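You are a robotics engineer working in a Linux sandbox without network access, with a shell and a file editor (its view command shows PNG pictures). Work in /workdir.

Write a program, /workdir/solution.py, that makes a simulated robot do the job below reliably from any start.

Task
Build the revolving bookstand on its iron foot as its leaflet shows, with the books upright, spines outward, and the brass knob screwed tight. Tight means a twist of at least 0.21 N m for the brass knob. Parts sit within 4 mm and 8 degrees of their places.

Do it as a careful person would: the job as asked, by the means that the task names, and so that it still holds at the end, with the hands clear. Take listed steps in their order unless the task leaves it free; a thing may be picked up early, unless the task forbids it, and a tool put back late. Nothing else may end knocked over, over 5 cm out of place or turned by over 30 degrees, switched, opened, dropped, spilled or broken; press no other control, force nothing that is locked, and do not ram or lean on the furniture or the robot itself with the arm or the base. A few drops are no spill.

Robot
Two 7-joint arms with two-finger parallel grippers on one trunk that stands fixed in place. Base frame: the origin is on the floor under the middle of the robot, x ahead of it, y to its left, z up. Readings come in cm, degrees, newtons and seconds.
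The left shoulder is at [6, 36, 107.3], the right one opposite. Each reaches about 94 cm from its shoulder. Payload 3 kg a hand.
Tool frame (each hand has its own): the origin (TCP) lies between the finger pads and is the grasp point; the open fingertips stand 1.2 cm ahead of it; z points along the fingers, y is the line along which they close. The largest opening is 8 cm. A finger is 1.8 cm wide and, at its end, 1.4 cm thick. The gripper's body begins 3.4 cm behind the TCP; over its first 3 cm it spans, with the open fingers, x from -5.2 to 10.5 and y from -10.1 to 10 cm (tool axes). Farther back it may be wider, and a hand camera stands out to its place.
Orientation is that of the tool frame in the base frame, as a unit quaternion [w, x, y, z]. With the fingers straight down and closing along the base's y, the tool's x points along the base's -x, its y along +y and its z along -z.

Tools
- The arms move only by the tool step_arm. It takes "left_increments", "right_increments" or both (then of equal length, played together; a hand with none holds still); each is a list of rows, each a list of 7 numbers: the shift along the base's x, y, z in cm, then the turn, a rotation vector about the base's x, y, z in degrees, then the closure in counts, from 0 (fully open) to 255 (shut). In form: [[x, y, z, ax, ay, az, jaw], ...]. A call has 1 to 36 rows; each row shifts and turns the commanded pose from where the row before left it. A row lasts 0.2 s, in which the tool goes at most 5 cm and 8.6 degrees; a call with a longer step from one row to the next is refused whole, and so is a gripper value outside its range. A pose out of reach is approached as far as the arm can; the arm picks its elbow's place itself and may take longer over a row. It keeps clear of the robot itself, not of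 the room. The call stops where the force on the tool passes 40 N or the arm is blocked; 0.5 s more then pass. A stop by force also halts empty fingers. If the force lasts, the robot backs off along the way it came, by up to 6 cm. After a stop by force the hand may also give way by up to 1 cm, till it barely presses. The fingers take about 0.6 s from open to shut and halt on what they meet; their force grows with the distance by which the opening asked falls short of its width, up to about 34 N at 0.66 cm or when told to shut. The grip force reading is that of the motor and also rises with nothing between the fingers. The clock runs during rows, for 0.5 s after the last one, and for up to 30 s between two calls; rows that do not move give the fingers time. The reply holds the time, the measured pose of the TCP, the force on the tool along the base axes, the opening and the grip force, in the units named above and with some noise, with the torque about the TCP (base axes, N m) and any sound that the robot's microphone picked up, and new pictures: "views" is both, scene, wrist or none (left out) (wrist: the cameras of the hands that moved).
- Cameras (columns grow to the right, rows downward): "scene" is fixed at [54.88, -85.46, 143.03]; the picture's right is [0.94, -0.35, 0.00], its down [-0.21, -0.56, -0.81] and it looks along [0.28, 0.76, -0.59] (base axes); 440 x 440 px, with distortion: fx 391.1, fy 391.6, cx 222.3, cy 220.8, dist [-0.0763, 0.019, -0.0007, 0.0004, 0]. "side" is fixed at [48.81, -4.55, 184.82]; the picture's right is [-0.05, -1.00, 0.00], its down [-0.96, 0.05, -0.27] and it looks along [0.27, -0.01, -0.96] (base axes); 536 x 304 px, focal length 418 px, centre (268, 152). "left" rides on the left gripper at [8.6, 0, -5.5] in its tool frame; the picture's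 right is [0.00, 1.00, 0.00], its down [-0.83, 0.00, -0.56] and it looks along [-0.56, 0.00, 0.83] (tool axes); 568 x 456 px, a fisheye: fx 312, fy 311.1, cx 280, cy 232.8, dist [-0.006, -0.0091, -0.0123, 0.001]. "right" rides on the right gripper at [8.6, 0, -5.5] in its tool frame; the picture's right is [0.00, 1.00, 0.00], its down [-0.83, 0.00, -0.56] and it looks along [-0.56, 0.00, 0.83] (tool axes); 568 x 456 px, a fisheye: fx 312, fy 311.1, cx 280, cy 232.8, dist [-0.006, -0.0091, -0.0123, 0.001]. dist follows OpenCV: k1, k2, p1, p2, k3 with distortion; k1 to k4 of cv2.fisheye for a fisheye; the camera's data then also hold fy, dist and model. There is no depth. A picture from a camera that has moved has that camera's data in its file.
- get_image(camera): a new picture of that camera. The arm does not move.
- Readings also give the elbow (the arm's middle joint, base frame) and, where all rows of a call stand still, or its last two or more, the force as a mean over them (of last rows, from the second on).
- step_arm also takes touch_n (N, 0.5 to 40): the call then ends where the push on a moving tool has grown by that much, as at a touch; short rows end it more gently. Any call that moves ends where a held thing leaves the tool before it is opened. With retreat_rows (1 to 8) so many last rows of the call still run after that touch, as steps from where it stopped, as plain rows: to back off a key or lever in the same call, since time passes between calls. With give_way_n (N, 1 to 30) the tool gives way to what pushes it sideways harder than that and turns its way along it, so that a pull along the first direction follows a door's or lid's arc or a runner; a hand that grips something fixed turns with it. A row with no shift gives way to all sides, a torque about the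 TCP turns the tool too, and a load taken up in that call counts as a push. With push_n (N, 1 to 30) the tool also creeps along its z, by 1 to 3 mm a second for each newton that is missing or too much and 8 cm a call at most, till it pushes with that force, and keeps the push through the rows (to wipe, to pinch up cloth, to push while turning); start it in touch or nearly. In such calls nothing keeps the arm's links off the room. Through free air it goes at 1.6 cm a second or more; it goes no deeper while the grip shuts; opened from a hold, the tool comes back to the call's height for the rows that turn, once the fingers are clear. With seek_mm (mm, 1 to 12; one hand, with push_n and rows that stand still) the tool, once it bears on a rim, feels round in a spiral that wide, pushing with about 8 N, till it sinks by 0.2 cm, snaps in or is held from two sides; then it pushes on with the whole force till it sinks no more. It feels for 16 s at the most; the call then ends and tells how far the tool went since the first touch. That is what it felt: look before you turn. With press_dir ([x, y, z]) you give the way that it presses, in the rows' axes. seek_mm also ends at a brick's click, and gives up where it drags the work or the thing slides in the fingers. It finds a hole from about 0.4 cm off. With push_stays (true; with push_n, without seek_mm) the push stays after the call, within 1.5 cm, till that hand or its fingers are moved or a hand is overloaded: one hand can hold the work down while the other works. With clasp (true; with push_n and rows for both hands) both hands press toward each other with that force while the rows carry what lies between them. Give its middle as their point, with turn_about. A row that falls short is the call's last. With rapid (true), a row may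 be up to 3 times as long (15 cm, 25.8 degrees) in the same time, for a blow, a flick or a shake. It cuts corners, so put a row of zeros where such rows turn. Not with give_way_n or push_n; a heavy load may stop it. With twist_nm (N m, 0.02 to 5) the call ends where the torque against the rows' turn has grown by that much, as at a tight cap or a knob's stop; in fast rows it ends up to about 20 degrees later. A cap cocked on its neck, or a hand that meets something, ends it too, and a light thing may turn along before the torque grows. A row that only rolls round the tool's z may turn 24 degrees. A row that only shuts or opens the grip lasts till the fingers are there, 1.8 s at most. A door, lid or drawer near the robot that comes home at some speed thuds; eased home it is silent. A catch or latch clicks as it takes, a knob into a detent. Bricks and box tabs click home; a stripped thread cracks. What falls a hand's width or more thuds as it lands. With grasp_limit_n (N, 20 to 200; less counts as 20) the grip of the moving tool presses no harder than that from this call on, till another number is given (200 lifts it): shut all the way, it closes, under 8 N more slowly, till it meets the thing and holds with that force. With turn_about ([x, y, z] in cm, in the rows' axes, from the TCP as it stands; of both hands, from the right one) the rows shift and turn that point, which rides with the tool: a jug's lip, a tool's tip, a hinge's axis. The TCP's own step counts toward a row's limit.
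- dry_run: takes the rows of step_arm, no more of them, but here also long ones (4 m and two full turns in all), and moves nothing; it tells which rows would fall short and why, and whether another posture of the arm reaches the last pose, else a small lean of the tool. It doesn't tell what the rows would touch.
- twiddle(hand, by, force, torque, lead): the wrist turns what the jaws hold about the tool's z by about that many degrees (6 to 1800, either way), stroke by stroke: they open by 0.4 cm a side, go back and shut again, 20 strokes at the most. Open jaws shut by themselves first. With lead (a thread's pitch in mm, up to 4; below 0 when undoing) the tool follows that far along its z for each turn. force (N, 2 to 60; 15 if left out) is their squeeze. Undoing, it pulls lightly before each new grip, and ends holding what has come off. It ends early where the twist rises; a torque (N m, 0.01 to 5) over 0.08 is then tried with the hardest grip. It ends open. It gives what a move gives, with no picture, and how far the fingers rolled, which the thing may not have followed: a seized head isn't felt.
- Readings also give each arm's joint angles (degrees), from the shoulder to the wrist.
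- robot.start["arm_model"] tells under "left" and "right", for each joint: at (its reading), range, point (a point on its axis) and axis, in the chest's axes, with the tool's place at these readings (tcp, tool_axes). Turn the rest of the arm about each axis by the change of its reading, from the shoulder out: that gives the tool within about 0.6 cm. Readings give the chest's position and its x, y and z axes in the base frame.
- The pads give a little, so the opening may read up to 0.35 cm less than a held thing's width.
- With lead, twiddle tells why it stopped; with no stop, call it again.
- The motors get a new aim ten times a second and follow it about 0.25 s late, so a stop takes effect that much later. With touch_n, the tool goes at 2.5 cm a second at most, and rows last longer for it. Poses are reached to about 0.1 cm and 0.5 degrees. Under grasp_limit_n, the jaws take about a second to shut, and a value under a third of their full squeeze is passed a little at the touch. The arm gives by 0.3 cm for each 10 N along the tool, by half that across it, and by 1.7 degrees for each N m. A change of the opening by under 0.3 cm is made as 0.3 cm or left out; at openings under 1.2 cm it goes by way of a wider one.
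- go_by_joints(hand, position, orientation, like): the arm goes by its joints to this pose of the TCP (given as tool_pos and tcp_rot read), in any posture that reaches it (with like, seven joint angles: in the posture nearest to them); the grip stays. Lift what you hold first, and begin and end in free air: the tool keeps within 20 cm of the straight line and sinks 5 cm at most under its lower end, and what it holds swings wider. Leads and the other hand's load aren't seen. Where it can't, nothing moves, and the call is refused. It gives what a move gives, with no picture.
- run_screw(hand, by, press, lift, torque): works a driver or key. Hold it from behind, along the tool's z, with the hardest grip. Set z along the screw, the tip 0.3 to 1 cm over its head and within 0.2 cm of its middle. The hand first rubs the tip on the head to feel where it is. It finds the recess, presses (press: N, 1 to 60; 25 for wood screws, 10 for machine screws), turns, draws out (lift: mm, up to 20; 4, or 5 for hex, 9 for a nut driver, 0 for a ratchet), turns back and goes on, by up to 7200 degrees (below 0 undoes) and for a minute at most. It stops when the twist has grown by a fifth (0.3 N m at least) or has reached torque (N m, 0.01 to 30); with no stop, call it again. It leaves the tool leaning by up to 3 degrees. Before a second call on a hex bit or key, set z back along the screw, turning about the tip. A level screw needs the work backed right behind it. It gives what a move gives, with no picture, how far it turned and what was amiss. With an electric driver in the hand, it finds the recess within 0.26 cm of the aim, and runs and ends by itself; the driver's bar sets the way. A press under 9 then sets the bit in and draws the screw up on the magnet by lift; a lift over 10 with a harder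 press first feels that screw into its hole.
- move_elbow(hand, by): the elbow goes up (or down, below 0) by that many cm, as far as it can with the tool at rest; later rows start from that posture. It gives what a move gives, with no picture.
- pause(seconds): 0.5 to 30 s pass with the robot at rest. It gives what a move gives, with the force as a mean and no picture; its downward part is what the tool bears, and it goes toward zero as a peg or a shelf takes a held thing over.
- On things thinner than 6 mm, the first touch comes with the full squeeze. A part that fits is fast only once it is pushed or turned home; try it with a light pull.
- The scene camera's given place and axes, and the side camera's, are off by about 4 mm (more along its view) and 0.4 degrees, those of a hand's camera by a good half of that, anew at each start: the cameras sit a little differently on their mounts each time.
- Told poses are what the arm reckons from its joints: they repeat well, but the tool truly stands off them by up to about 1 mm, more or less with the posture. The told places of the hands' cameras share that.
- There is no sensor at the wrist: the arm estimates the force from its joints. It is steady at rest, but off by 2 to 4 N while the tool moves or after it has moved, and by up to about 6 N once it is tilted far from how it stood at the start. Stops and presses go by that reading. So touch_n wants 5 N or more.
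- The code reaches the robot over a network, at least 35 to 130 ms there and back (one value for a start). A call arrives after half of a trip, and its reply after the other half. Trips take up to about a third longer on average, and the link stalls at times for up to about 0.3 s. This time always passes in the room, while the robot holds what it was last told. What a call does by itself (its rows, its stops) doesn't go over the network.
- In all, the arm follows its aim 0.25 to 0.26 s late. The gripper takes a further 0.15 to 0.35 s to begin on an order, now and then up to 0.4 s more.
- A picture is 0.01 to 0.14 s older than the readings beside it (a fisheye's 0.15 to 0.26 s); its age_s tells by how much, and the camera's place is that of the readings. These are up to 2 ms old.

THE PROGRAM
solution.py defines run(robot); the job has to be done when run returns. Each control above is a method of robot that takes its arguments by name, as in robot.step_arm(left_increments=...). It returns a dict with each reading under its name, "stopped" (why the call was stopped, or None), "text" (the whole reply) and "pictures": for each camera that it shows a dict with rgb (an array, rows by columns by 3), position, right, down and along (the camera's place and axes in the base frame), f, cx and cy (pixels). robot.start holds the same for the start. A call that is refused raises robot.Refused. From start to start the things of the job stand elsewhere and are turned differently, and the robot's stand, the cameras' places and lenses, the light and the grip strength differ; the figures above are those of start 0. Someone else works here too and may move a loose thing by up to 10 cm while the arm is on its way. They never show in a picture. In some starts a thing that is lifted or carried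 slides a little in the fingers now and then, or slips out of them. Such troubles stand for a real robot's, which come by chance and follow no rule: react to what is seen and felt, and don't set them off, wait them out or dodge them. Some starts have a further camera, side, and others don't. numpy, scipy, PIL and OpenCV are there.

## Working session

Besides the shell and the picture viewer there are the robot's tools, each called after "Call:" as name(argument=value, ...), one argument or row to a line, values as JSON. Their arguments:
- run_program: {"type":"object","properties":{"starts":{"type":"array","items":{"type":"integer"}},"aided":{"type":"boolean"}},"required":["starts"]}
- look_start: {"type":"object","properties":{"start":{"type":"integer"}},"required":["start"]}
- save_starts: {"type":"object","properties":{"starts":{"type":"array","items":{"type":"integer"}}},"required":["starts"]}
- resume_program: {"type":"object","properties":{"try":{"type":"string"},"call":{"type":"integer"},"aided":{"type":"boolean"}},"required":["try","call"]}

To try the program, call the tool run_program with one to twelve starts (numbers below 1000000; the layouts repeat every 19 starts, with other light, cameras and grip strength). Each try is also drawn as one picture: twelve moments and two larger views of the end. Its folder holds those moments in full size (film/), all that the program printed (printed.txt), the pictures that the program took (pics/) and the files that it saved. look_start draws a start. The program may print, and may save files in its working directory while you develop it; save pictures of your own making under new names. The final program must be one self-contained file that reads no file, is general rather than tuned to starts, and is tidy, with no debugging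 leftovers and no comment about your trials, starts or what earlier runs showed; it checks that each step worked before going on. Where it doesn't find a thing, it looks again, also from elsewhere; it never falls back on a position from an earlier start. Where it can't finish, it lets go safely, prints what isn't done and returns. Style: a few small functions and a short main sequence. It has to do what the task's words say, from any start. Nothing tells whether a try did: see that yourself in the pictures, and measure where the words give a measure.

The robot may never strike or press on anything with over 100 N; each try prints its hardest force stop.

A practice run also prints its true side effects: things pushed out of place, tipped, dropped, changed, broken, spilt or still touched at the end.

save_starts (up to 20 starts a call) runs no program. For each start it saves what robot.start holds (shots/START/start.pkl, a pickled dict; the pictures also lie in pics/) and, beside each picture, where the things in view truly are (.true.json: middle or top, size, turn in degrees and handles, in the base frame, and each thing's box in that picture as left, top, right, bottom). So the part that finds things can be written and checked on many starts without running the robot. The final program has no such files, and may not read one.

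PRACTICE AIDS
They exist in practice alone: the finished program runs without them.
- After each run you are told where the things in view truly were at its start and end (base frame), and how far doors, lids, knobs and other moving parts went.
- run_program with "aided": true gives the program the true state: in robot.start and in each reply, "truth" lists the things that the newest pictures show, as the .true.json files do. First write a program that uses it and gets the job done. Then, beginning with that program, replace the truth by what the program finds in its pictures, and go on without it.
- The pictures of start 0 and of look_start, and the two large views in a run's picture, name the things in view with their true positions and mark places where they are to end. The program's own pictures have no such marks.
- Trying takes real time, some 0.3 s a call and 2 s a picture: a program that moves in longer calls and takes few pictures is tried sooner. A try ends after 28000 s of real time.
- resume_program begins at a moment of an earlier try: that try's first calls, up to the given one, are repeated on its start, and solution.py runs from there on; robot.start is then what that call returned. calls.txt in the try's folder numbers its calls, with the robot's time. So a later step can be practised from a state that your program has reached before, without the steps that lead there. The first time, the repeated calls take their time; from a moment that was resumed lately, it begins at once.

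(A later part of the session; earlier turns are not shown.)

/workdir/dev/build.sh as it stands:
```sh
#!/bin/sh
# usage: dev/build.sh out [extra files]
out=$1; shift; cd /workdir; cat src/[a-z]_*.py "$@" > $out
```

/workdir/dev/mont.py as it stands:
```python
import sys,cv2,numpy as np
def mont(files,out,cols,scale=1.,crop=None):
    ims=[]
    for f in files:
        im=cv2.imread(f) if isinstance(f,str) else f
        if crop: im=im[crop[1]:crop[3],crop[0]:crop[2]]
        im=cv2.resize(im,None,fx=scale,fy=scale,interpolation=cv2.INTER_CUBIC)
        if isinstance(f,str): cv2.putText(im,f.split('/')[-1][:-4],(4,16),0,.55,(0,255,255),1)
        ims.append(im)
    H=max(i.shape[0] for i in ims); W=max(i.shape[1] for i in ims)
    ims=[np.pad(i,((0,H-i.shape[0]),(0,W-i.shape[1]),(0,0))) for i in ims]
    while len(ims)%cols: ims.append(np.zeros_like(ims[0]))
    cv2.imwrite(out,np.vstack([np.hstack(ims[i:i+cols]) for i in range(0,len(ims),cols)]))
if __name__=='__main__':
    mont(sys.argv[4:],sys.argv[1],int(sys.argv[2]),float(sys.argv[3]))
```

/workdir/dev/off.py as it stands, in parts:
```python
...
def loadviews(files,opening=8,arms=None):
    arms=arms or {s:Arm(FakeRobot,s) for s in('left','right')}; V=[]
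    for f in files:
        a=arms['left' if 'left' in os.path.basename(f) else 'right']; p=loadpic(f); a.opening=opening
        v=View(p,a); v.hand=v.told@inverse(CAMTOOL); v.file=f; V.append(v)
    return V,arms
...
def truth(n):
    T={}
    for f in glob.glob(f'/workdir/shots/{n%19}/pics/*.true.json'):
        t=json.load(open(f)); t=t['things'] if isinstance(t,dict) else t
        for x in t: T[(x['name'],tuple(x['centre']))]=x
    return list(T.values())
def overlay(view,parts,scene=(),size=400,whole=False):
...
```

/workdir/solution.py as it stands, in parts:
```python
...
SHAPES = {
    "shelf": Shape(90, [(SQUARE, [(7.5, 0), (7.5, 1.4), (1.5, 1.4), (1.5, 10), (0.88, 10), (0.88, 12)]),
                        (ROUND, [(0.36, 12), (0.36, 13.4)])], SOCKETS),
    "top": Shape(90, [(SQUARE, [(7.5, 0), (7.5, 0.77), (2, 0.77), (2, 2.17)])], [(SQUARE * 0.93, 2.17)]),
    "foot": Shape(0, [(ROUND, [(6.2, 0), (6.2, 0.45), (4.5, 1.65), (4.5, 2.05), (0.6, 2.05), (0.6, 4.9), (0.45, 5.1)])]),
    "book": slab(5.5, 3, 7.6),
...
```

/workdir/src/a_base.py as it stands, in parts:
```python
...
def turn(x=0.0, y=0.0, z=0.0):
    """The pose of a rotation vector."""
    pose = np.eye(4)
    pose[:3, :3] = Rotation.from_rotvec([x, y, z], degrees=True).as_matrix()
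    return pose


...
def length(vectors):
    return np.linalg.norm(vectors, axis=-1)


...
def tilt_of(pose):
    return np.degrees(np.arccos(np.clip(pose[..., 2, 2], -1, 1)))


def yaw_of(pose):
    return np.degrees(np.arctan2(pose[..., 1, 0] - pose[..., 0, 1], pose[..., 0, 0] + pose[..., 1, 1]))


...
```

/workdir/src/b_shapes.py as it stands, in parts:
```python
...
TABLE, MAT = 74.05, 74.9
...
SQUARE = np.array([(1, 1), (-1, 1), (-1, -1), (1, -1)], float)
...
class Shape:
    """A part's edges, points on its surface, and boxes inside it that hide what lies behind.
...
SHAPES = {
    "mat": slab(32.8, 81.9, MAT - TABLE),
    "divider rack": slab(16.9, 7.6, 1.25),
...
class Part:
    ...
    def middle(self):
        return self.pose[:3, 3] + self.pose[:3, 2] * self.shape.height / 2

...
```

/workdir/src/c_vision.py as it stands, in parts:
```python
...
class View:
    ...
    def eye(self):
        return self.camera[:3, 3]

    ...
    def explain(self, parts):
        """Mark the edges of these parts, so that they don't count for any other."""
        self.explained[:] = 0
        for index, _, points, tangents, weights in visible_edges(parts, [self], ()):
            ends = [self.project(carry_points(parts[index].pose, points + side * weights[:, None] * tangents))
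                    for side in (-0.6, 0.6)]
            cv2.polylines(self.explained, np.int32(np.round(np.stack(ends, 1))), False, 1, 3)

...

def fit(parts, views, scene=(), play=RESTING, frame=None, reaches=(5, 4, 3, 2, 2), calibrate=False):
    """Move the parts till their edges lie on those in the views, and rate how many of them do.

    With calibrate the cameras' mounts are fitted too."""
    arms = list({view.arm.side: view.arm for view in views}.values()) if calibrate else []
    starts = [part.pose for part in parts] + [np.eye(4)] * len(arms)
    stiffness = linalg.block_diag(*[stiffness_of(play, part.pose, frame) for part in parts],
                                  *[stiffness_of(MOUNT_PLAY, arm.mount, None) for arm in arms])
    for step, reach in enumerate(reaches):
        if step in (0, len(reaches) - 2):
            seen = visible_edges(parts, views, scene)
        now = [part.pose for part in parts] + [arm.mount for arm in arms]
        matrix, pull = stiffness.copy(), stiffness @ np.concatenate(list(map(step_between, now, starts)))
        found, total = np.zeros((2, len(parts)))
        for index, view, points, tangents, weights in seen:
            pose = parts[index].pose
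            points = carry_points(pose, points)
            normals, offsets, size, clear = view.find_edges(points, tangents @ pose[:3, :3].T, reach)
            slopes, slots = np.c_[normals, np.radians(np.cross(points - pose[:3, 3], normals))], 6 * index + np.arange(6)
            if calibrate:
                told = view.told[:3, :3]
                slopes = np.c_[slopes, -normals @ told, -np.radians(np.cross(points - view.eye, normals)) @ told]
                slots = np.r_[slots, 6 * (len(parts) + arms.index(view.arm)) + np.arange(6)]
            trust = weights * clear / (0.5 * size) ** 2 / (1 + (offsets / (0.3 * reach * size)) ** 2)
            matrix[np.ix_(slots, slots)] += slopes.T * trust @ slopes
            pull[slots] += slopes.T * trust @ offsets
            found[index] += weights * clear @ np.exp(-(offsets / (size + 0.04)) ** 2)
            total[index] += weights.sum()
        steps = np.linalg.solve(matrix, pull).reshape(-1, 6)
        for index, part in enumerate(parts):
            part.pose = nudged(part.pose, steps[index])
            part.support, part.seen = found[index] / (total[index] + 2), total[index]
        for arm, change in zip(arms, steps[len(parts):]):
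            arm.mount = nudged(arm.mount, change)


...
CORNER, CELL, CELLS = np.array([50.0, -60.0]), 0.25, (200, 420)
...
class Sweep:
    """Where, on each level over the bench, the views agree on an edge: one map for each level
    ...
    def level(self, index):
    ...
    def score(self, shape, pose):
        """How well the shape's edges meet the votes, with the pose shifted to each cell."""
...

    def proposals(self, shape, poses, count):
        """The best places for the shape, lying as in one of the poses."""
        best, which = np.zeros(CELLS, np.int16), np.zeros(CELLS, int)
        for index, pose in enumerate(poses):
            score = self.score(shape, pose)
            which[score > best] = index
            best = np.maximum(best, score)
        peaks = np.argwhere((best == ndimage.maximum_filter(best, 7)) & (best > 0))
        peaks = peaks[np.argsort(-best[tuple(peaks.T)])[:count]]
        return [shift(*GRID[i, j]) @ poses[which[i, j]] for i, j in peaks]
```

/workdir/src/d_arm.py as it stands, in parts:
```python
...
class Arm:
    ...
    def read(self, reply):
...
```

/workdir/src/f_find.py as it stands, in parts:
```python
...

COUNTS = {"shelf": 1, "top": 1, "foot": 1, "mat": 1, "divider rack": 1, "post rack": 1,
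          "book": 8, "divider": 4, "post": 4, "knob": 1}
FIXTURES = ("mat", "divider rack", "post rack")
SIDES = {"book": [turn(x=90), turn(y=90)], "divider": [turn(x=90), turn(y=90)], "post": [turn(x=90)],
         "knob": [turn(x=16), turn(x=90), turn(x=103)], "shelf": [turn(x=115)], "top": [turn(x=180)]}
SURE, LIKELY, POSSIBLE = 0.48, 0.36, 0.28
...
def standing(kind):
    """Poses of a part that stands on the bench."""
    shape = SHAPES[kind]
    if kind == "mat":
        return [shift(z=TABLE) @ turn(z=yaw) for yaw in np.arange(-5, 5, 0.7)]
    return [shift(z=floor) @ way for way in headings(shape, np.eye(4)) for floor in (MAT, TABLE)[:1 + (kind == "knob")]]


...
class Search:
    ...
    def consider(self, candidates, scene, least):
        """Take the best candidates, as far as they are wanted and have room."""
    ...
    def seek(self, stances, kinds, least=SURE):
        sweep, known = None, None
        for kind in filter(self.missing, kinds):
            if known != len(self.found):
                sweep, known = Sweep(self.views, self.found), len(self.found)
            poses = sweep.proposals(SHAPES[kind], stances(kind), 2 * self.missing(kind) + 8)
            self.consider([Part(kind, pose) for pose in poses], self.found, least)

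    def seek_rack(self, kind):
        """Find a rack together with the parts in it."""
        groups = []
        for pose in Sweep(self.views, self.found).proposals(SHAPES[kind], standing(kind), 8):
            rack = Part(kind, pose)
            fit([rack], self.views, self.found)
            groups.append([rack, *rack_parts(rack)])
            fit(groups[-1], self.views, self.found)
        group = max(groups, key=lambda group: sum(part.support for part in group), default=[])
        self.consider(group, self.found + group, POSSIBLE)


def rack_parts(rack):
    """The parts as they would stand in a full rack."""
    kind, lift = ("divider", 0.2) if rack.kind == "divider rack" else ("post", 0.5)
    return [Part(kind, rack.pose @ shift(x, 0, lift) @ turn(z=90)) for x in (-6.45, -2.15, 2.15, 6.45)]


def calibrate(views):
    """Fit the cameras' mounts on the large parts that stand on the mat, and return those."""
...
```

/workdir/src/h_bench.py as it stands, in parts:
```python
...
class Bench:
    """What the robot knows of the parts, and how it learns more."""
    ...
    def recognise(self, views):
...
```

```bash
    bench.travel(arm, pose @ inverse(arm.hold))


def release(arm):
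    """Open the fingers a little and back off."""
    width, arm.load = arm.opening, None
    arm.grip(width + GAP)
    arm.go(arm.aim @ BACKED, stride=1.5)


def set_down(bench, arm, pose):
    """Lower the load, which hangs just above the pose, till it rests, and let go."""
    part = arm.load
    look_at_load(bench, arm)
    hand = pose @ inverse(arm.hold)
    arm.move(shift(z=0.8) @ hand, touch_n=8)
    arm.move(shift(z=-0.1) @ hand, stride=0.3, touch_n=8)
    release(arm)
    part.pose = part.shape.resting(shift(z=-pose[2, 3]) @ pose, carry_points(pose, part.shape.cloud)[:, 2].min())
    bench.confirm(arm, part)


def steer(arm, pose):
    """Bring the load's lower end to the pose as closely as the joints allow."""
    for _ in range(5):
        error = step_between(arm.load.pose, pose)
        if length(error[:2]) < 0.02 and abs(error[2]) < 0.1 and length(error[3:]) < 0.6:
            return
        arm.aim = arm.pose
        arm.move(pose @ inverse(arm.hold), touch_n=8)


def sight(bench, arm, base):
    """Look at the load and at what it goes on in one picture, so that the camera's errors cancel."""
    view = look_at_load(bench, arm)
    if base.kind == "shelf":
        if bench.follow_shelf([view]) < POSSIBLE and base.seen > 25 and bench.follow_shelf([view], range(-12, 13, 3)) < POSSIBLE:
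            raise Trouble("the stand isn't where it was")
    return view


def height_over(bench, arm, base, seat):
    """How far the load stands above its seat. The shelf rocks if the load bears on it."""
    rocked, view = Part(base.kind, base.pose), arm.view()
    if arm.load.kind in ("divider", "post"):
        fit([rocked], [view], [part for part in bench.parts if part is not base], ROCKING)
    return (inverse(rocked.pose @ seat) @ arm.load.pose)[2, 3], view


def insert(bench, arm, place, seat):
    """Lower the load into its seat, which is given in the frame of the part below. After a miss,
    look again and try a little to the side."""
    part, base = arm.load, bench.base(place)
    rim = place.entry[2] - 0.8
    for attempt in range(14):
        aside = shift(*0.035 * np.sqrt(attempt // 2) * ROUND[9 * attempt % 24] * (3 if part.kind in ("shelf", "knob") else 1))
        for gap in (0.7, 0.2) if attempt == 0 else (0.2,):
            arm.move(base.pose @ seat @ shift(z=rim + gap) @ inverse(arm.hold), touch_n=8)
            sight(bench, arm, base)
        if part.kind == "top":
            arm.move(base.pose @ seat @ shift(z=place.depth + 0.2) @ inverse(arm.hold), touch_n=6)
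        steer(arm, aside @ base.pose @ seat @ shift(z=place.depth + 0.15))
        arm.move(shift(z=-place.depth - 0.15) @ arm.aim, stride=0.3, touch_n=6)
        height, view = height_over(bench, arm, base, seat)
        if height < 0.3 or (part.kind == "knob" and height < place.depth - 0.2):
            return
        arm.move(shift(z=place.depth - height + 1.2) @ arm.aim)
    raise Trouble(f"the {part} doesn't go into its place")


def slide_in(bench, arm, place, seat):
    """Slide the held book into its bay as far as there is room for the fingers."""
    shelf = bench.one("shelf")
    sight(bench, arm, shelf)
    steer(arm, shelf.pose @ seat @ shift(*place.entry))
    arm.go(shelf.pose @ seat @ shift(z=0.25) @ inverse(arm.hold), stride=0.6, touch_n=7)
    arm.move(shelf.pose @ seat @ shift(z=-0.02) @ inverse(arm.hold), stride=0.2, touch_n=7)


def push_home(bench, book, place):
    """Push a book that sticks out of its bay in by the spine, with the fingers shut."""
    shelf = bench.one("shelf")
    for lean in (0, 15, 30):
        tip = hand_pose(3.65 + 0.1 * np.sin(np.radians(lean)), 0, 5.5, 180, lean)
        hands = shelf.pose @ place.pose @ np.array([shift(x) @ tip for x in (0, 4.3)])
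        arms = [arm for arm in bench.arms if arm.reaches(hands).all()]
        if arms:
            break
    else:
        return turn_stand(bench, 60)
    arm = min(arms, key=lambda arm: length(arm.aim[:3, 3] - hands[0, :3, 3]))
    out = (inverse(shelf.pose @ place.pose) @ book.pose)[0, 3]
    arm.grip(0.6)
    bench.travel(arm, shelf.pose @ place.pose @ shift(out + 0.9) @ tip)
    arm.move(shelf.pose @ place.pose @ tip, stride=0.4, touch_n=7)
    arm.go(shelf.pose @ place.pose @ shift(1.5) @ tip, shelf.pose @ place.pose @ shift(1.5, 0, 4) @ tip, stride=1.5)
    book.pose = shelf.pose @ place.pose
    bench.confirm(arm, book)


def turn_stand(bench, angle):
    """Turn the stand by its tenon."""
    shelf, relief = bench.one("shelf"), bench.relief()
    grasps = QUARTERS @ hand_pose(0, 0, 11.4)
    plans = [Plan(abs(roll - np.mean(arm.roll_range)) + 5 * span, shelf, arm, grasp, 1.76, None, None)
             for arm in bench.arms for grasp in grasps
             if arm.reaches(shelf.pose @ np.array([turn(z=share * angle) for share in (0, 0.25, 0.5, 0.75, 1)]) @ grasp).all()
             for span, _, roll in [arm.posture(shelf.pose @ turn(z=angle / 2) @ grasp)]]
    if not plans:
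        raise Trouble("the stand is out of reach")
    plan, riders, before = min(plans, key=lambda plan: plan.cost), bench.riders(), shelf.pose
    if pick(bench, plan):
        arm = plan.arm
        arm.move(*[shelf.pose @ turn(z=share * angle) @ inverse(arm.hold) for share in np.linspace(0, 1, int(abs(angle) / 60) + 2)[1:]])
        release(arm)
    for part in riders:
        part.pose = shelf.pose @ inverse(before) @ part.pose
    if bench.follow_shelf([plan.arm.view()], (-6, -3, 3, 6)) < POSSIBLE:
        raise Trouble("the stand didn't turn as meant")


def steady_stand(bench, arm):
    """Put the open fingers against an edge of the top plate, so that the stand can't turn."""
    hands = bench.one("top").pose @ QUARTERS @ hand_pose(-9.15, 0, 0.05, 0, 70)
    bearing = unit(hands[:, :2, 3] - arm.shoulder[:2])
    hand = hands[np.argmax(dot(hands[:, :2, 2], bearing) + 2 * arm.reaches(hands) - 0.3 * arm.sign * hands[:, 1, 2])]
    arm.grip(8)
    bench.travel(arm, hand @ shift(z=-5), alone=False)
    arm.move(hand, stride=1, touch_n=7)


def screw_on(bench, arm, place, seat):
    """Start the held knob on its thread and run it down till it is tight."""
    knob, shelf, helper = arm.load, bench.one("shelf"), next(other for other in bench.arms if other is not arm)
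    turns = [angle for angle in range(-330, 331, 15) if arm.reaches(arm.aim @ turn(z=angle))]
    wound = max(turns, key=lambda angle: arm.coordinates(arm.aim @ turn(z=angle))[5])
    arm.go(arm.aim @ turn(z=wound))
    seat = inverse(shelf.pose) @ knob.pose @ shift(z=-place.entry[2])
    seat = shift(z=place.pose[2, 3]) @ turn(z=yaw_of(seat))
    steady_stand(bench, helper)
    insert(bench, arm, place, seat)
    arm.move(*[arm.aim @ turn(z=angle) for angle in (100, 200, 290)], push_n=4, twist_nm=0.3)
    arm.aim, arm.load = arm.pose, None
    for _ in range(4):
        arm.read(bench.robot.twiddle(hand=arm.side, by=1080, lead=1.25, torque=0.28))
        if "rose to the torque" in (arm.stopped or ""):
            break
    arm.aim, knob.pose = arm.pose, arm.pose @ arm.hold
    bench.tight = "rose to the torque" in (arm.stopped or "")
    release(arm)
    helper.go(helper.aim @ shift(z=-5), stride=1.5)
    bench.surveyed = False
EOF
cat > src/j_job.py <<'EOF'


# ---------------------------------------------------------------- the job

def free_spots(bench, part, site):
    """Places on the mat with the most room round them, away from the stand and the table's edge."""
    others = bench.relief([part], 0.25).heights
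    free = (np.abs(others - MAT) < 0.2) & (length(GRID - site) > SWEEP_RADIUS) & (GRID[..., 0] > 57.5)
    room, spots = np.minimum(CELL * ndimage.distance_transform_edt(free), 7.5), []
    worth = np.where(room > 3, room - 0.04 * length(GRID - part.pose[:2, 3]) - 0.1 * np.abs(GRID[..., 0] - 68), -np.inf)
    while len(spots) < 6 and np.isfinite(worth).any():
        spots.append(GRID[np.unravel_index(worth.argmax(), CELLS)])
        worth[length(GRID - spots[-1]) < 6] = -np.inf
    return spots


def stations(bench, part, site, upright_only=False):
    """Goals on free spots of the mat, one for each way the part can rest there."""
    shape, relief, roomy = part.shape, bench.relief([part]), bench.relief([part], 1)
    sides = [] if part.kind == "post" else [np.eye(4)]
    if part.kind == "post" or (not upright_only and tilt_of(part.pose) > 20):
        sides += {"book": [turn(x=90), turn(x=-90), turn(y=90), turn(y=-90)], "divider": [turn(x=90)],
                  "post": [turn(x=90)], "knob": [turn(x=90)]}.get(part.kind, [])
    goals = []
    for spot, side, yaw in itertools.product(free_spots(bench, part, site), sides, spins(30)):
        pose = shape.resting(yaw @ side)
        pose[:2, 3] = spot - pose[:2, 2] * shape.height / 2
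        stand_off = length(carry_points(pose, shape.sparse)[:, :2] - site).min()
        if roomy.clearance(pose[None], shape.sparse) > -0.15 and stand_off > SWEEP_RADIUS:
            goals.append(Goal(pose[None], 1.2 * UP, relief, 0.05 * length(spot - part.pose[:2, 3])))
    return goals


def seats(bench, places, angles):
    """Goals for the places, with the stand turned by each of the angles."""
    base, goals = bench.base(places[0]), []
    turning = [base, *bench.riders()]
    for angle in angles:
        motion = base.pose @ turn(z=angle) @ inverse(base.pose)
        relief = Relief([carry_points(motion, part.cloud()) if part in turning else part.cloud() for part in bench.parts
                         if part.kind != places[0].kind or part.kind in ("divider", "post", "book")])
        for place in places:
            pose = motion @ base.pose @ place.pose @ (STICKING_OUT if place.kind == "book" else np.eye(4))
            entry = pose[:3, :3] @ place.entry
            if place.kind != "book" or relief.clearance(shift(*entry) @ pose[None], 1.2 * SHAPES["book"].sparse) > 0.1:
                goals.append(Goal(pose @ spins(15, 90 if place.kind == "shelf" else 1), entry * np.abs(entry) ** 0 * (np.abs(entry) > 0.05),
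                                  relief, (4 + abs(angle) / 90) * bool(angle), angle, place))
    return goals


def best_plan(bench, parts, goals, site=None):
    """The best plan for any of the parts; with the stand's site given, also by way of stations."""
    plans = [plan_move(bench.arms, part, bench.relief([part]), goals,
                       [] if site is None else stations(bench, part, site), bench.luck) for part in parts]
    return min(filter(None, plans), key=lambda plan: plan.cost, default=None)


def follow(bench, plan):
    """Do what the plan says next: turn the stand, or move the part."""
    arm, goal, place = plan.arm, plan.goal, plan.goal.place
    if goal.spin:
        return turn_stand(bench, goal.spin)
    if not place:
        if pick(bench, plan):
            carry(bench, arm, shift(*goal.entry) @ plan.pose)
            set_down(bench, arm, plan.pose)
        return
    base = bench.base(place)
    seat = inverse(base.pose) @ plan.pose
    if place.kind in ("shelf", "top"):
        bench.travel(arm, shift(z=6) @ plan.pose @ plan.grasp)
        bench.confirm(arm, base)
    if not pick(bench, plan):
        return
    carry(bench, arm, shift(*goal.entry) @ base.pose @ seat)
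    if place.kind == "knob":
        return screw_on(bench, arm, place, seat)
    (slide_in if place.kind == "book" else insert)(bench, arm, place, seat)
    release(arm)
    plan.part.pose = base.pose @ seat
    bench.confirm(arm, plan.part)


def put_aside(bench, parts, site):
    """Move one of the parts to a free spot. Tells whether that could be done."""
    for part in parts:
        goals = stations(bench, part, site, upright_only=True)
        plan = best_plan(bench, [part], goals) or best_plan(bench, [part], goals, site)
        if plan:
            follow(bench, plan)
            return True
    return False


def distances_from(part, sites, above):
    """How near the part's points above that height come to each site."""
    points = carry_points(part.pose, part.shape.sparse)
    points = points[points[:, 2] > above, :2]
    return spatial.cKDTree(points).query(sites)[0] if len(points) else np.full(len(sites), np.inf)


def in_the_way(part, sites):
    """At which sites the part would keep the foot from standing or the shelf from turning."""
    under = distances_from(part, sites, MAT + 0.1) < 6.7
    return under if part.kind == "shelf" else under | (distances_from(part, sites, MAT + 1.7) < SWEEP_RADIUS)


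def choose_site(bench):
    """Where the stand is built: within reach of both arms, and with the least to be moved."""
    foot, mat = bench.one("foot"), bench.one("mat")
    sites = np.r_[foot.pose[None, :2, 3], GRID[::4, ::4].reshape(-1, 2)]
    moved = length(sites - sites[0])
    near, far = np.sort([length(sites - arm.shoulder[:2]) for arm in bench.arms], 0)
    costs = 5 * (moved > 0) + 0.4 * moved + 40 * np.maximum(near - 79.3 + 0.5 * (moved > 0), 0) + 2 * np.maximum(far - 84, 0)
    costs += 5 * np.maximum(66 - sites[:, 0], 0) + 100 * (np.abs(sites - mat.pose[:2, 3]) > (10, 34)).any(1)
    for part in bench.parts:
        if part not in (foot, mat):
            costs += {"book": 6, "knob": 6, "top": 20, "shelf": 30}.get(part.kind, 100) * in_the_way(part, sites)
    return sites[costs.argmin()]


def sticking_out(bench, place):
    """The book that stands in the mouth of this place, if any."""
    pose = bench.one("shelf").pose @ place.pose
    return next((book for book in bench.all("book") for out in np.arange(0.3, 3.1, 0.2)
                 if book.colour == place.colour and book.is_at(pose @ shift(out), 0.45, 10)), None)


def advance(bench, places):
    """Do the next thing that brings a part to one of these places."""
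    kind, colour, foot = places[0].kind, places[0].colour, bench.one("foot")
    if kind == "book" and sticking_out(bench, places[0]):
        return push_home(bench, sticking_out(bench, places[0]), places[0])
    site = choose_site(bench) if kind == "shelf" else foot.pose[:2, 3]
    placed = bench.placed()
    loose = [part for part in bench.parts if part.kind not in (*FIXTURES, "foot") and part not in placed]
    parts = [part for part in loose if (part.kind, part.colour) == (kind, colour)]
    if not parts:
        raise Trouble(f"can't find a {colour or 'loose'} {kind}")
    strays = [part for part in loose if in_the_way(part, site[None])[0]]
    if strays and put_aside(bench, strays, site):
        return
    if length(site - foot.pose[:2, 3]) > 0.5:
        parts, goals = [foot], [Goal(shift(*site, MAT)[None], 1.2 * UP, bench.relief([foot]))]
        plan = best_plan(bench, parts, goals)
    else:
        goals = seats(bench, places, [0])
        plan = best_plan(bench, parts, goals)
        if not plan or plan.cost > 6:
            goals += seats(bench, places, [angle for angle in range(-165, 181, 15) if angle and kind not in ("shelf", "knob")])
            plan = best_plan(bench, parts, goals)
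    plan = plan or best_plan(bench, parts, goals, site)
    if plan:
        return follow(bench, plan)
    neighbours = sorted((part for part in loose if part not in parts and part.kind == "book"),
                        key=lambda part: length(part.middle() - parts[0].middle()))
    bench.setbacks += 1
    if not put_aside(bench, neighbours[:2], site):
        raise Trouble(f"no way to take the {parts[0]} to its place")


def let_go(bench):
    """Put back what a hand still holds, and draw both hands clear."""
    for arm in bench.arms:
        try:
            if arm.load:
                source = arm.source
                carry(bench, arm, shift(z=1.8) @ source)
                arm.move(source @ inverse(arm.hold), stride=0.4, touch_n=7)
        except Trouble:
            if arm.load:
                arm.move(shift(z=MAT - arm.load.cloud()[:, 2].min()) @ arm.aim, touch_n=7)
        arm.load = None
        arm.grip(min(arm.opening + GAP, 8))
        if arm.aim[2, 3] < 98:
            arm.move(arm.aim @ BACKED, stride=1.5)
            arm.move(shift(z=100 - arm.aim[2, 3]) @ arm.aim)


def open_places(bench):
    """The empty places of the first step that isn't done."""
    for step in STEPS:
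        places = [place for place in step if not bench.occupant(place)]
        if places:
            return places
    return []


def run(robot):
    bench = Bench(robot)
    for _ in range(200):
        try:
            if not bench.surveyed:
                bench.survey()
            places = open_places(bench)
            if not places or bench.setbacks > 12:
                break
            count = len(bench.placed())
            advance(bench, places)
            if len(bench.placed()) > count:
                bench.setbacks, bench.ghosts = 0, []
        except Trouble as trouble:
            print(trouble)
            if isinstance(trouble, Slip):
                bench.parts.remove(trouble.part)
            let_go(bench)
            bench.surveyed, bench.setbacks = False, bench.setbacks + 1
    for arm in bench.arms:
        bench.park(arm)
    undone = [f"{place.colour or ''} {place.kind}".strip() for place in PLACES if not bench.occupant(place)]
    print("Not in place: " + ", ".join(undone) if undone else "Done." if bench.tight else "The knob isn't tight.")
EOF
sed -i 's/from scipy import linalg, ndimage, optimize/from scipy import linalg, ndimage, optimize, spatial/' src/a_base.py
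sed -i 's/self.jaw, self.mount, self.load, self.hold = 0, np.eye(4), None, None/self.jaw, self.mount = 0, np.eye(4)\n        self.load = self.hold = self.source = None/' src/d_arm.py
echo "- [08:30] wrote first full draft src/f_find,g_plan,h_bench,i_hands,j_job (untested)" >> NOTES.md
```

```text
(no output)
```

```bash
cd /workdir && cat > dev/t9.py <<'EOF'
from off import *
def files(s): return [f for f in sorted(glob.glob(f'/workdir/runs/0[12][290]_start{s}/pics/*.png')) if '/000_' not in f]
for n in map(int,sys.argv[1:]):
  B=Bench(FakeRobot); V,arms=loadviews(files(n),arms={a.side:a for a in B.arms}); T=truth(n); t0=time.time(); ok=B.recognise(V)
  line=[]
  for kind in COUNTS:
    got=B.all(kind)
    bad=sum(min([np.hypot(*(q.middle()-x['centre'])[:2]) for q in got]+[9])>.3 for x in T if kind in x['name'])
    line.append('%s%s %.2f'%(kind[:3],' MISSING' if len(got)<COUNTS[kind] else ' BAD' if bad else '',min([q.support for q in got]+[1])))
  print(n,'%.0fs'%(time.time()-t0),*line,[(q.kind[:3],round(tilt_of(q.pose)),q.pose[2,3].round(2).item()) for q in B.parts if tilt_of(q.pose)>1.5 or q.kind=='knob'],flush=True)
  pickle.dump([(q.kind,q.pose,q.colour,q.misfits) for q in B.parts],open(f'/workdir/dev/lay/{n}.pkl','wb'))
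EOF
mkdir -p dev/lay; cd dev && export OMP_NUM_THREADS=1 && (python3 t9.py 57 59 62 64 38 39 40 41 42 43 44 45 46 >/tmp/o1 2>&1 & python3 t9.py 68 70 73 74 47 48 49 50 51 52 53 54 55 56 > /tmp/o2 2>&1; wait); cat /tmp/o1 /tmp/o2
```

```text
57 25s she 0.75 top 0.73 foo 0.70 mat 0.82 div 0.76 pos 0.67 boo 0.58 div 0.72 pos 0.48 kno 0.42 [('kno', 16, 74.45)]
59 19s she 0.74 top 0.74 foo 0.69 mat 0.84 div 0.76 pos 0.74 boo 0.53 div 0.67 pos 0.47 kno 0.61 [('kno', 0, 74.9)]
62 19s she 0.75 top 0.76 foo 0.74 mat 0.86 div 0.78 pos 0.73 boo 0.61 div 0.63 pos 0.50 kno 0.61 [('kno', 0, 74.04)]
64 19s she 0.75 top 0.74 foo 0.73 mat 0.82 div 0.81 pos 0.65 boo 0.63 div 0.64 pos 0.55 kno 0.60 [('kno', 0, 74.87)]
38 24s she 0.72 top 0.75 foo 0.66 mat 0.78 div 0.72 pos 0.68 boo 0.61 div 0.67 pos 0.40 kno 0.40 [('kno', 15, 74.26)]
39 19s she 0.75 top 0.80 foo 0.72 mat 0.81 div 0.74 pos 0.74 boo 0.62 div 0.68 pos 0.42 kno 0.64 [('kno', 0, 74.86)]
40 29s she 0.81 top 0.80 foo 0.73 mat 0.80 div 0.84 pos 0.45 boo 0.56 div 0.67 pos BAD 0.47 kno 0.60 [('kno', 0, 74.84), ('pos', 79, 75.32)]
41 19s she 0.72 top 0.76 foo 0.71 mat 0.81 div 0.74 pos 0.71 boo 0.60 div 0.63 pos 0.48 kno 0.59 [('kno', 0, 74.9)]
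42 31s she 0.70 top 0.81 foo 0.69 mat 0.76 div 0.76 pos 0.60 boo 0.60 div 0.64 pos BAD 0.47 kno 0.59 [('kno', 0, 74.89), ('pos', 93, 75.17), ('pos', 79, 75.32), ('pos', 102, 77.38)]
43 19s she 0.72 top 0.79 foo 0.72 mat 0.85 div 0.73 pos 0.78 boo 0.55 div 0.65 pos 0.43 kno 0.60 [('kno', 0, 74.0)]
44 19s she 0.80 top 0.81 foo 0.74 mat 0.84 div 0.78 pos 0.75 boo 0.65 div 0.67 pos 0.58 kno 0.67 [('kno', 0, 74.81)]
45 19s she 0.72 top 0.69 foo 0.71 mat 0.76 div 0.76 pos 0.64 boo 0.64 div 0.67 pos 0.46 kno 0.58 [('kno', 0, 74.93)]
46 17s she 0.70 top 0.77 foo 0.70 mat 0.85 div 0.68 pos 0.71 boo 0.62 div 0.56 pos 0.45 kno 0.61 [('kno', 0, 74.89)]
68 19s she 0.74 top 0.67 foo 0.69 mat 0.79 div 0.81 pos 0.61 boo 0.57 div 0.73 pos 0.48 kno 0.63 [('kno', 0, 74.91)]
70 51s she 0.71 top 0.78 foo 0.70 mat 0.79 div 0.58 pos 0.48 boo 0.56 div BAD 0.32 pos BAD 0.34 kno 0.55 [('pos', 3, 75.08), ('kno', 0, 74.01), ('pos', 90, 74.64), ('pos', 90, 74.65), ('div', 2, 74.96)]
73 19s she 0.75 top 0.75 foo 0.73 mat 0.84 div 0.80 pos 0.66 boo 0.59 div 0.65 pos 0.50 kno 0.51 [('kno', 0, 74.02)]
74 21s she 0.66 top 0.66 foo 0.67 mat 0.74 div 0.75 pos 0.62 boo 0.58 div 0.67 pos 0.52 kno 0.56 [('kno', 0, 74.9)]
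47 20s she 0.78 top 0.78 foo 0.74 mat 0.86 div 0.79 pos 0.74 boo 0.66 div 0.72 pos 0.50 kno 0.67 [('kno', 0, 74.9)]
48 18s she 0.71 top 0.78 foo 0.70 mat 0.82 div 0.75 pos 0.76 boo 0.61 div 0.62 pos 0.53 kno 0.64 [('kno', 0, 74.87)]
49 19s she 0.77 top 0.78 foo 0.74 mat 0.84 div 0.76 pos 0.71 boo 0.64 div 0.66 pos 0.55 kno 0.66 [('kno', 0, 74.88)]
50 19s she 0.73 top 0.75 foo 0.72 mat 0.84 div 0.73 pos 0.75 boo 0.63 div 0.61 pos 0.50 kno 0.61 [('kno', 0, 74.85)]
51 31s she 0.70 top 0.80 foo 0.72 mat 0.80 div 0.60 pos 0.40 boo 0.58 div BAD 0.52 pos BAD 0.47 kno 0.59 [('div', 6, 73.85), ('kno', 1, 73.8), ('pos', 90, 75.49), ('pos', 90, 76.5), ('pos', 90, 74.64)]
52 19s she 0.74 top 0.78 foo 0.71 mat 0.80 div 0.75 pos 0.74 boo 0.57 div 0.66 pos 0.51 kno 0.59 [('kno', 0, 74.9)]
53 25s she 0.72 top 0.74 foo 0.71 mat 0.82 div 0.74 pos 0.74 boo 0.51 div 0.63 pos 0.43 kno 0.37 [('kno', 90, 75.55)]
54 19s she 0.75 top 0.76 foo 0.73 mat 0.85 div 0.75 pos 0.70 boo 0.61 div 0.62 pos 0.56 kno 0.51 [('kno', 1, 73.72)]
55 20s she 0.75 top 0.77 foo 0.74 mat 0.81 div 0.77 pos 0.71 boo 0.63 div 0.69 pos 0.48 kno 0.64 [('kno', 0, 74.93)]
56 24s she 0.76 top 0.78 foo 0.71 mat 0.80 div 0.79 pos 0.70 boo 0.57 div 0.70 pos 0.44 kno 0.35 [('kno', 90, 75.55)]
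```

```bash
cd /workdir && python3 - <<'EOF'
p='/workdir/src/c_vision.py'; s=open(p).read()
s=s.replace('''    def proposals(self, shape, poses, count):
        """The best places for the shape, lying as in one of the poses."""''','''    def proposals(self, parts, poses, count):
        """The best places for a group of parts, lying as in one of the poses."""''')
s=s.replace("            score = self.score(shape, pose)\n","            score = sum(self.score(part.shape, pose @ part.pose) // len(parts) for part in parts)\n")
open(p,'w').write(s)
p='/workdir/src/f_find.py'; s=open(p).read()
s=s.replace("sweep.proposals(SHAPES[kind], stances(kind)","sweep.proposals([Part(kind, np.eye(4))], stances(kind)")
a=s.index("        groups = []\n"); b=s.index("def rack_parts")
s=s[:a]+'''        rack = Part(kind, np.eye(4))
        for rack.pose in Sweep(self.views, self.found).proposals([rack, *rack_parts(rack)], standing(kind), 1):
            group = [rack, *rack_parts(rack)]
            self.consider(group, self.found + group, POSSIBLE)


'''+s[b:]
open(p,'w').write(s)
EOF
cat > dev/t12.py <<'EOF'
from off import *
def files(s): return [f for f in sorted(glob.glob(f'/workdir/runs/0[12][290]_start{s}/pics/*.png')) if '/000_' not in f]
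ims=[]
for n in map(int,sys.argv[1:]):
    V,arms=loadviews(files(n)); calibrate(V); [v.explain([]) for v in V]; P=[Part(k,p) for k,p,c,m in pickle.load(open(f'lay/{n}.pkl','rb'))]
    q=[p for p in P if p.kind=='knob']; print(q[0].pose[:3].round(2)); V.sort(key=lambda v:length(v.eye-q[0].middle()))
    ims+=([i for i in (overlay(v,q,P,260) for v in V) if i is not None]+[np.zeros((260,260,3),np.uint8)]*6)[:6]
mont(ims,'/workdir/v/a.png',6)
EOF
cd dev; python3 t12.py 53 56 57 54
```

```text
[[ -0.01   0.    -1.    55.28]
 [ -1.    -0.     0.01 -40.95]
 [ -0.     1.     0.    75.55]]
[[  0.02   0.    -1.    55.3 ]
 [ -1.     0.    -0.02 -47.61]
 [  0.     1.     0.    75.55]]
[[ -0.17   0.95  -0.27  55.77]
 [ -0.99  -0.16   0.05 -27.7 ]
 [ -0.     0.28   0.96  74.45]]
[[  0.99  -0.13  -0.02  55.39]
 [  0.13   0.99   0.02 -31.91]
 [  0.02  -0.02   1.    73.72]]
```

View /workdir/v/a.png

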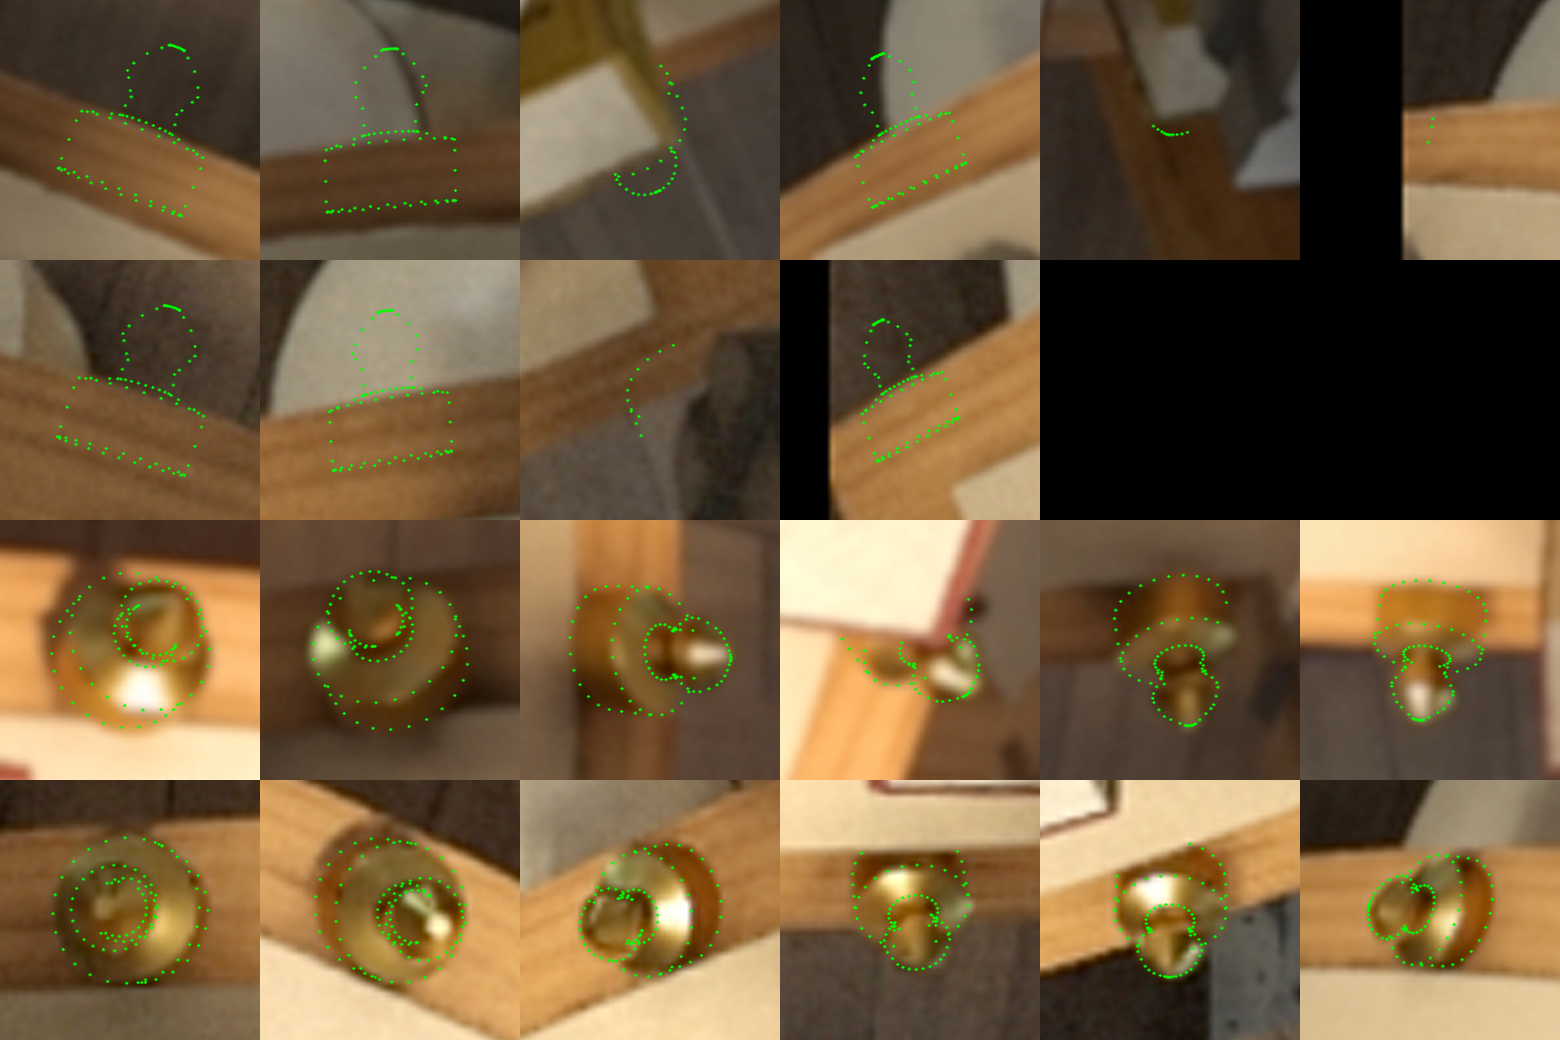

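```bash
cd /workdir && python3 - <<'EOF'
p='/workdir/src/c_vision.py'; s=open(p).read()
s=s.replace("        found, total = np.zeros((2, len(parts)))\n","        found, total = np.zeros((2, len(parts), 3, 3))\n")
s=s.replace('''            found[index] += weights * clear @ np.exp(-(offsets / (size + 0.04)) ** 2)
            total[index] += weights.sum()
''','''            found[index] += tangents.T * weights * clear * np.exp(-(offsets / (size + 0.04)) ** 2) @ tangents
            total[index] += tangents.T * weights @ tangents
''')
s=s.replace('''part.support, part.seen = found[index] / (total[index] + 2), total[index]''','''part.support, part.seen = balanced(found[index], total[index]), np.trace(total[index])''')
s=s.replace('''def fit(parts,''','''def balanced(found, total):
    """The share of the edges that was found, as a geometric mean over their directions: a part isn't
    borne out by one long line that happens to run along it."""
    share, prior = np.trace(found) / (np.trace(total) + 2), 0.03 * np.trace(total) + 0.5
    return np.cbrt(np.linalg.det(found + prior * share * np.eye(3)) / np.linalg.det(total + prior * np.eye(3)))


def fit(parts,''')
open(p,'w').write(s)
EOF
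python3 dev/mont.py v/a.png 3 0.9 $(ls runs/020_start53/pics/*.png | grep -v /000_ | sed -n '2p;7p;8p') $(ls runs/020_start56/pics/*.png | grep -v /000_ | sed -n '2p;7p;8p')
```

```text
(no output)
```

View /workdir/v/a.png

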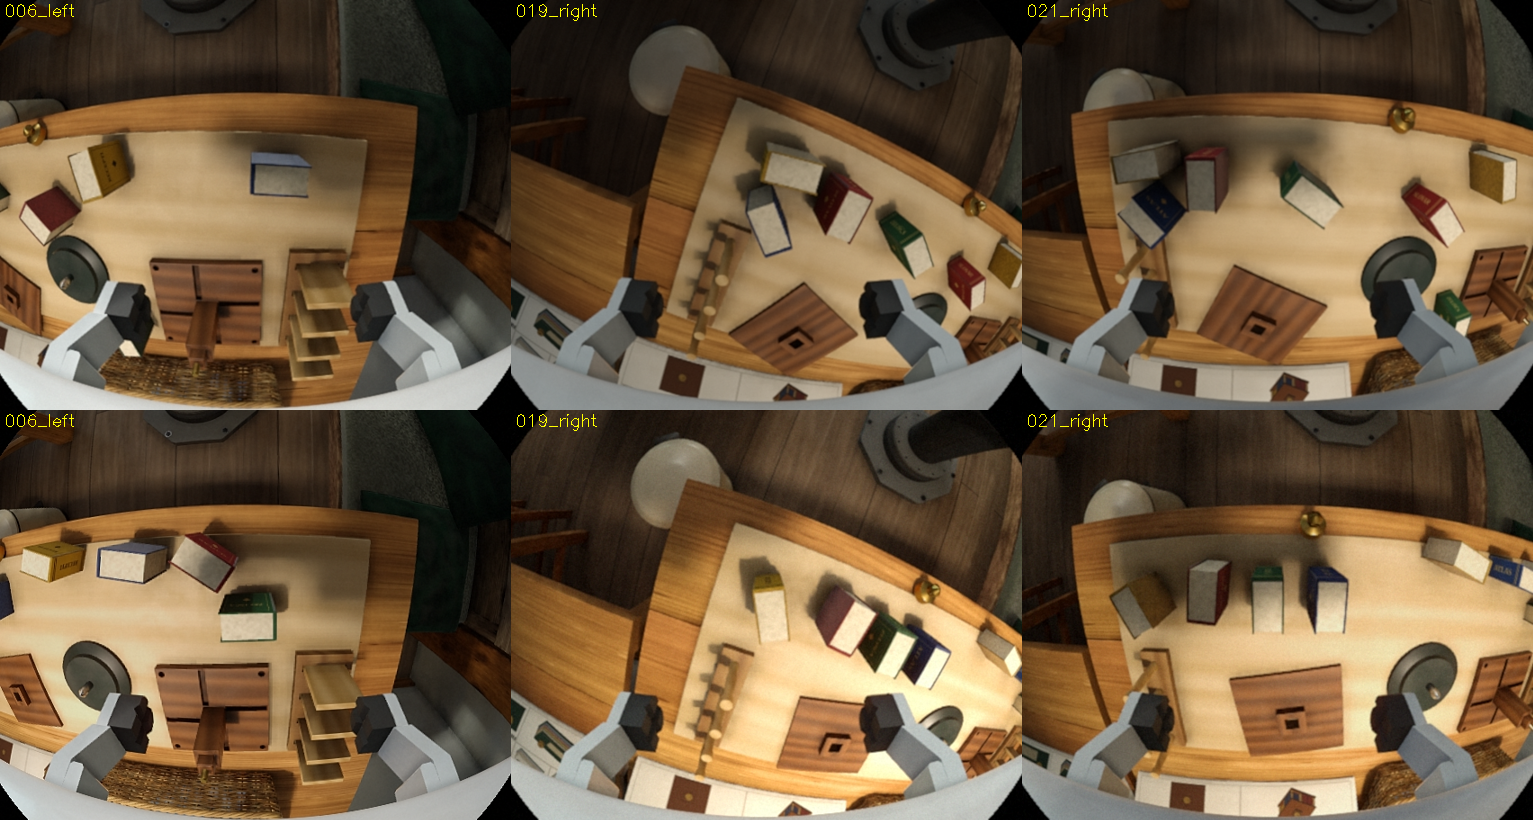

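```bash
cd /workdir && python3 - <<'EOF'
p='/workdir/src/b_shapes.py'; s=open(p).read()
s=s.replace('''    "mat": slab''','''    "table": Shape(180, [(SQUARE, [(1, -1), (1, 0)])], [(SQUARE * [30, 49], 0)]),
    "mat": slab''')
open(p,'w').write(s)
p='/workdir/src/f_find.py'; s=open(p).read()
s=s.replace('"foot": 1, "mat": 1,','"foot": 1, "mat": 1, "table": 1,').replace('FIXTURES = ("mat",','FIXTURES = ("table", "mat",')
s=s.replace('if kind == "mat":','if kind in ("table", "mat"):').replace("[turn(x=16), turn(x=90)","[turn(x=17), turn(x=28), turn(x=90)")
open(p,'w').write(s)
EOF
cat > dev/t10.py <<'EOF'
from off import *
def files(s): return [f for f in sorted(glob.glob(f'/workdir/runs/0[12][290]_start{s}/pics/*.png')) if '/000_' not in f]
for n in map(int,sys.argv[1:]):
    V,arms=loadviews(files(n)); calibrate(V); [v.explain([]) for v in V]; P=[Part(k,p) for k,p,c,m in pickle.load(open(f'lay/{n}.pkl','rb'))]
    S=Sweep(V,P); L=S.level(round(TABLE/CELL)).astype(float)
    def peaks(p,o): 
        i=np.nonzero((p==ndimage.maximum_filter(p,5))&(p>15))[0]; return [(float(o+k*CELL),int(p[k])) for k in i]
    m=[p for p in P if p.kind=='mat'][0]
    print(n,'x',peaks(L[6][:,80:340].mean(1),50),'y',peaks(L[0][15:150].mean(0),-60),m.pose[:2,3],yaw_of(m.pose).round(2))
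EOF
cd dev; python3 t10.py 57 62 59 68 73 53
```

```text
57 x [(53.5, 70), (95.5, 43)] y [(-56.75, 37), (-55.0, 92), (42.0, 95)] [73.46 -6.47] -0.0
62 x [(53.5, 76), (56.75, 15), (92.5, 23), (95.5, 43)] y [(-57.0, 40), (-55.0, 81), (42.0, 86)] [73.86 -7.66] -0.32
59 x [(53.5, 97), (57.5, 15), (95.75, 31)] y [(37.25, 87)] [ 74.32 -12.41] -0.53
68 x [(53.75, 83), (95.5, 24)] y [(-51.75, 28), (-49.75, 69), (-35.75, 18)] [73.65 -1.95] -0.6
73 x [(53.75, 69), (95.5, 37), (98.25, 19)] y [(-51.75, 32), (-50.0, 88)] [73.48 -1.44] 0.02
53 x [(53.5, 96), (95.5, 37), (98.0, 21)] y [(-57.0, 31), (-55.0, 100), (42.0, 99)] [73.52 -7.31] -2.07
```

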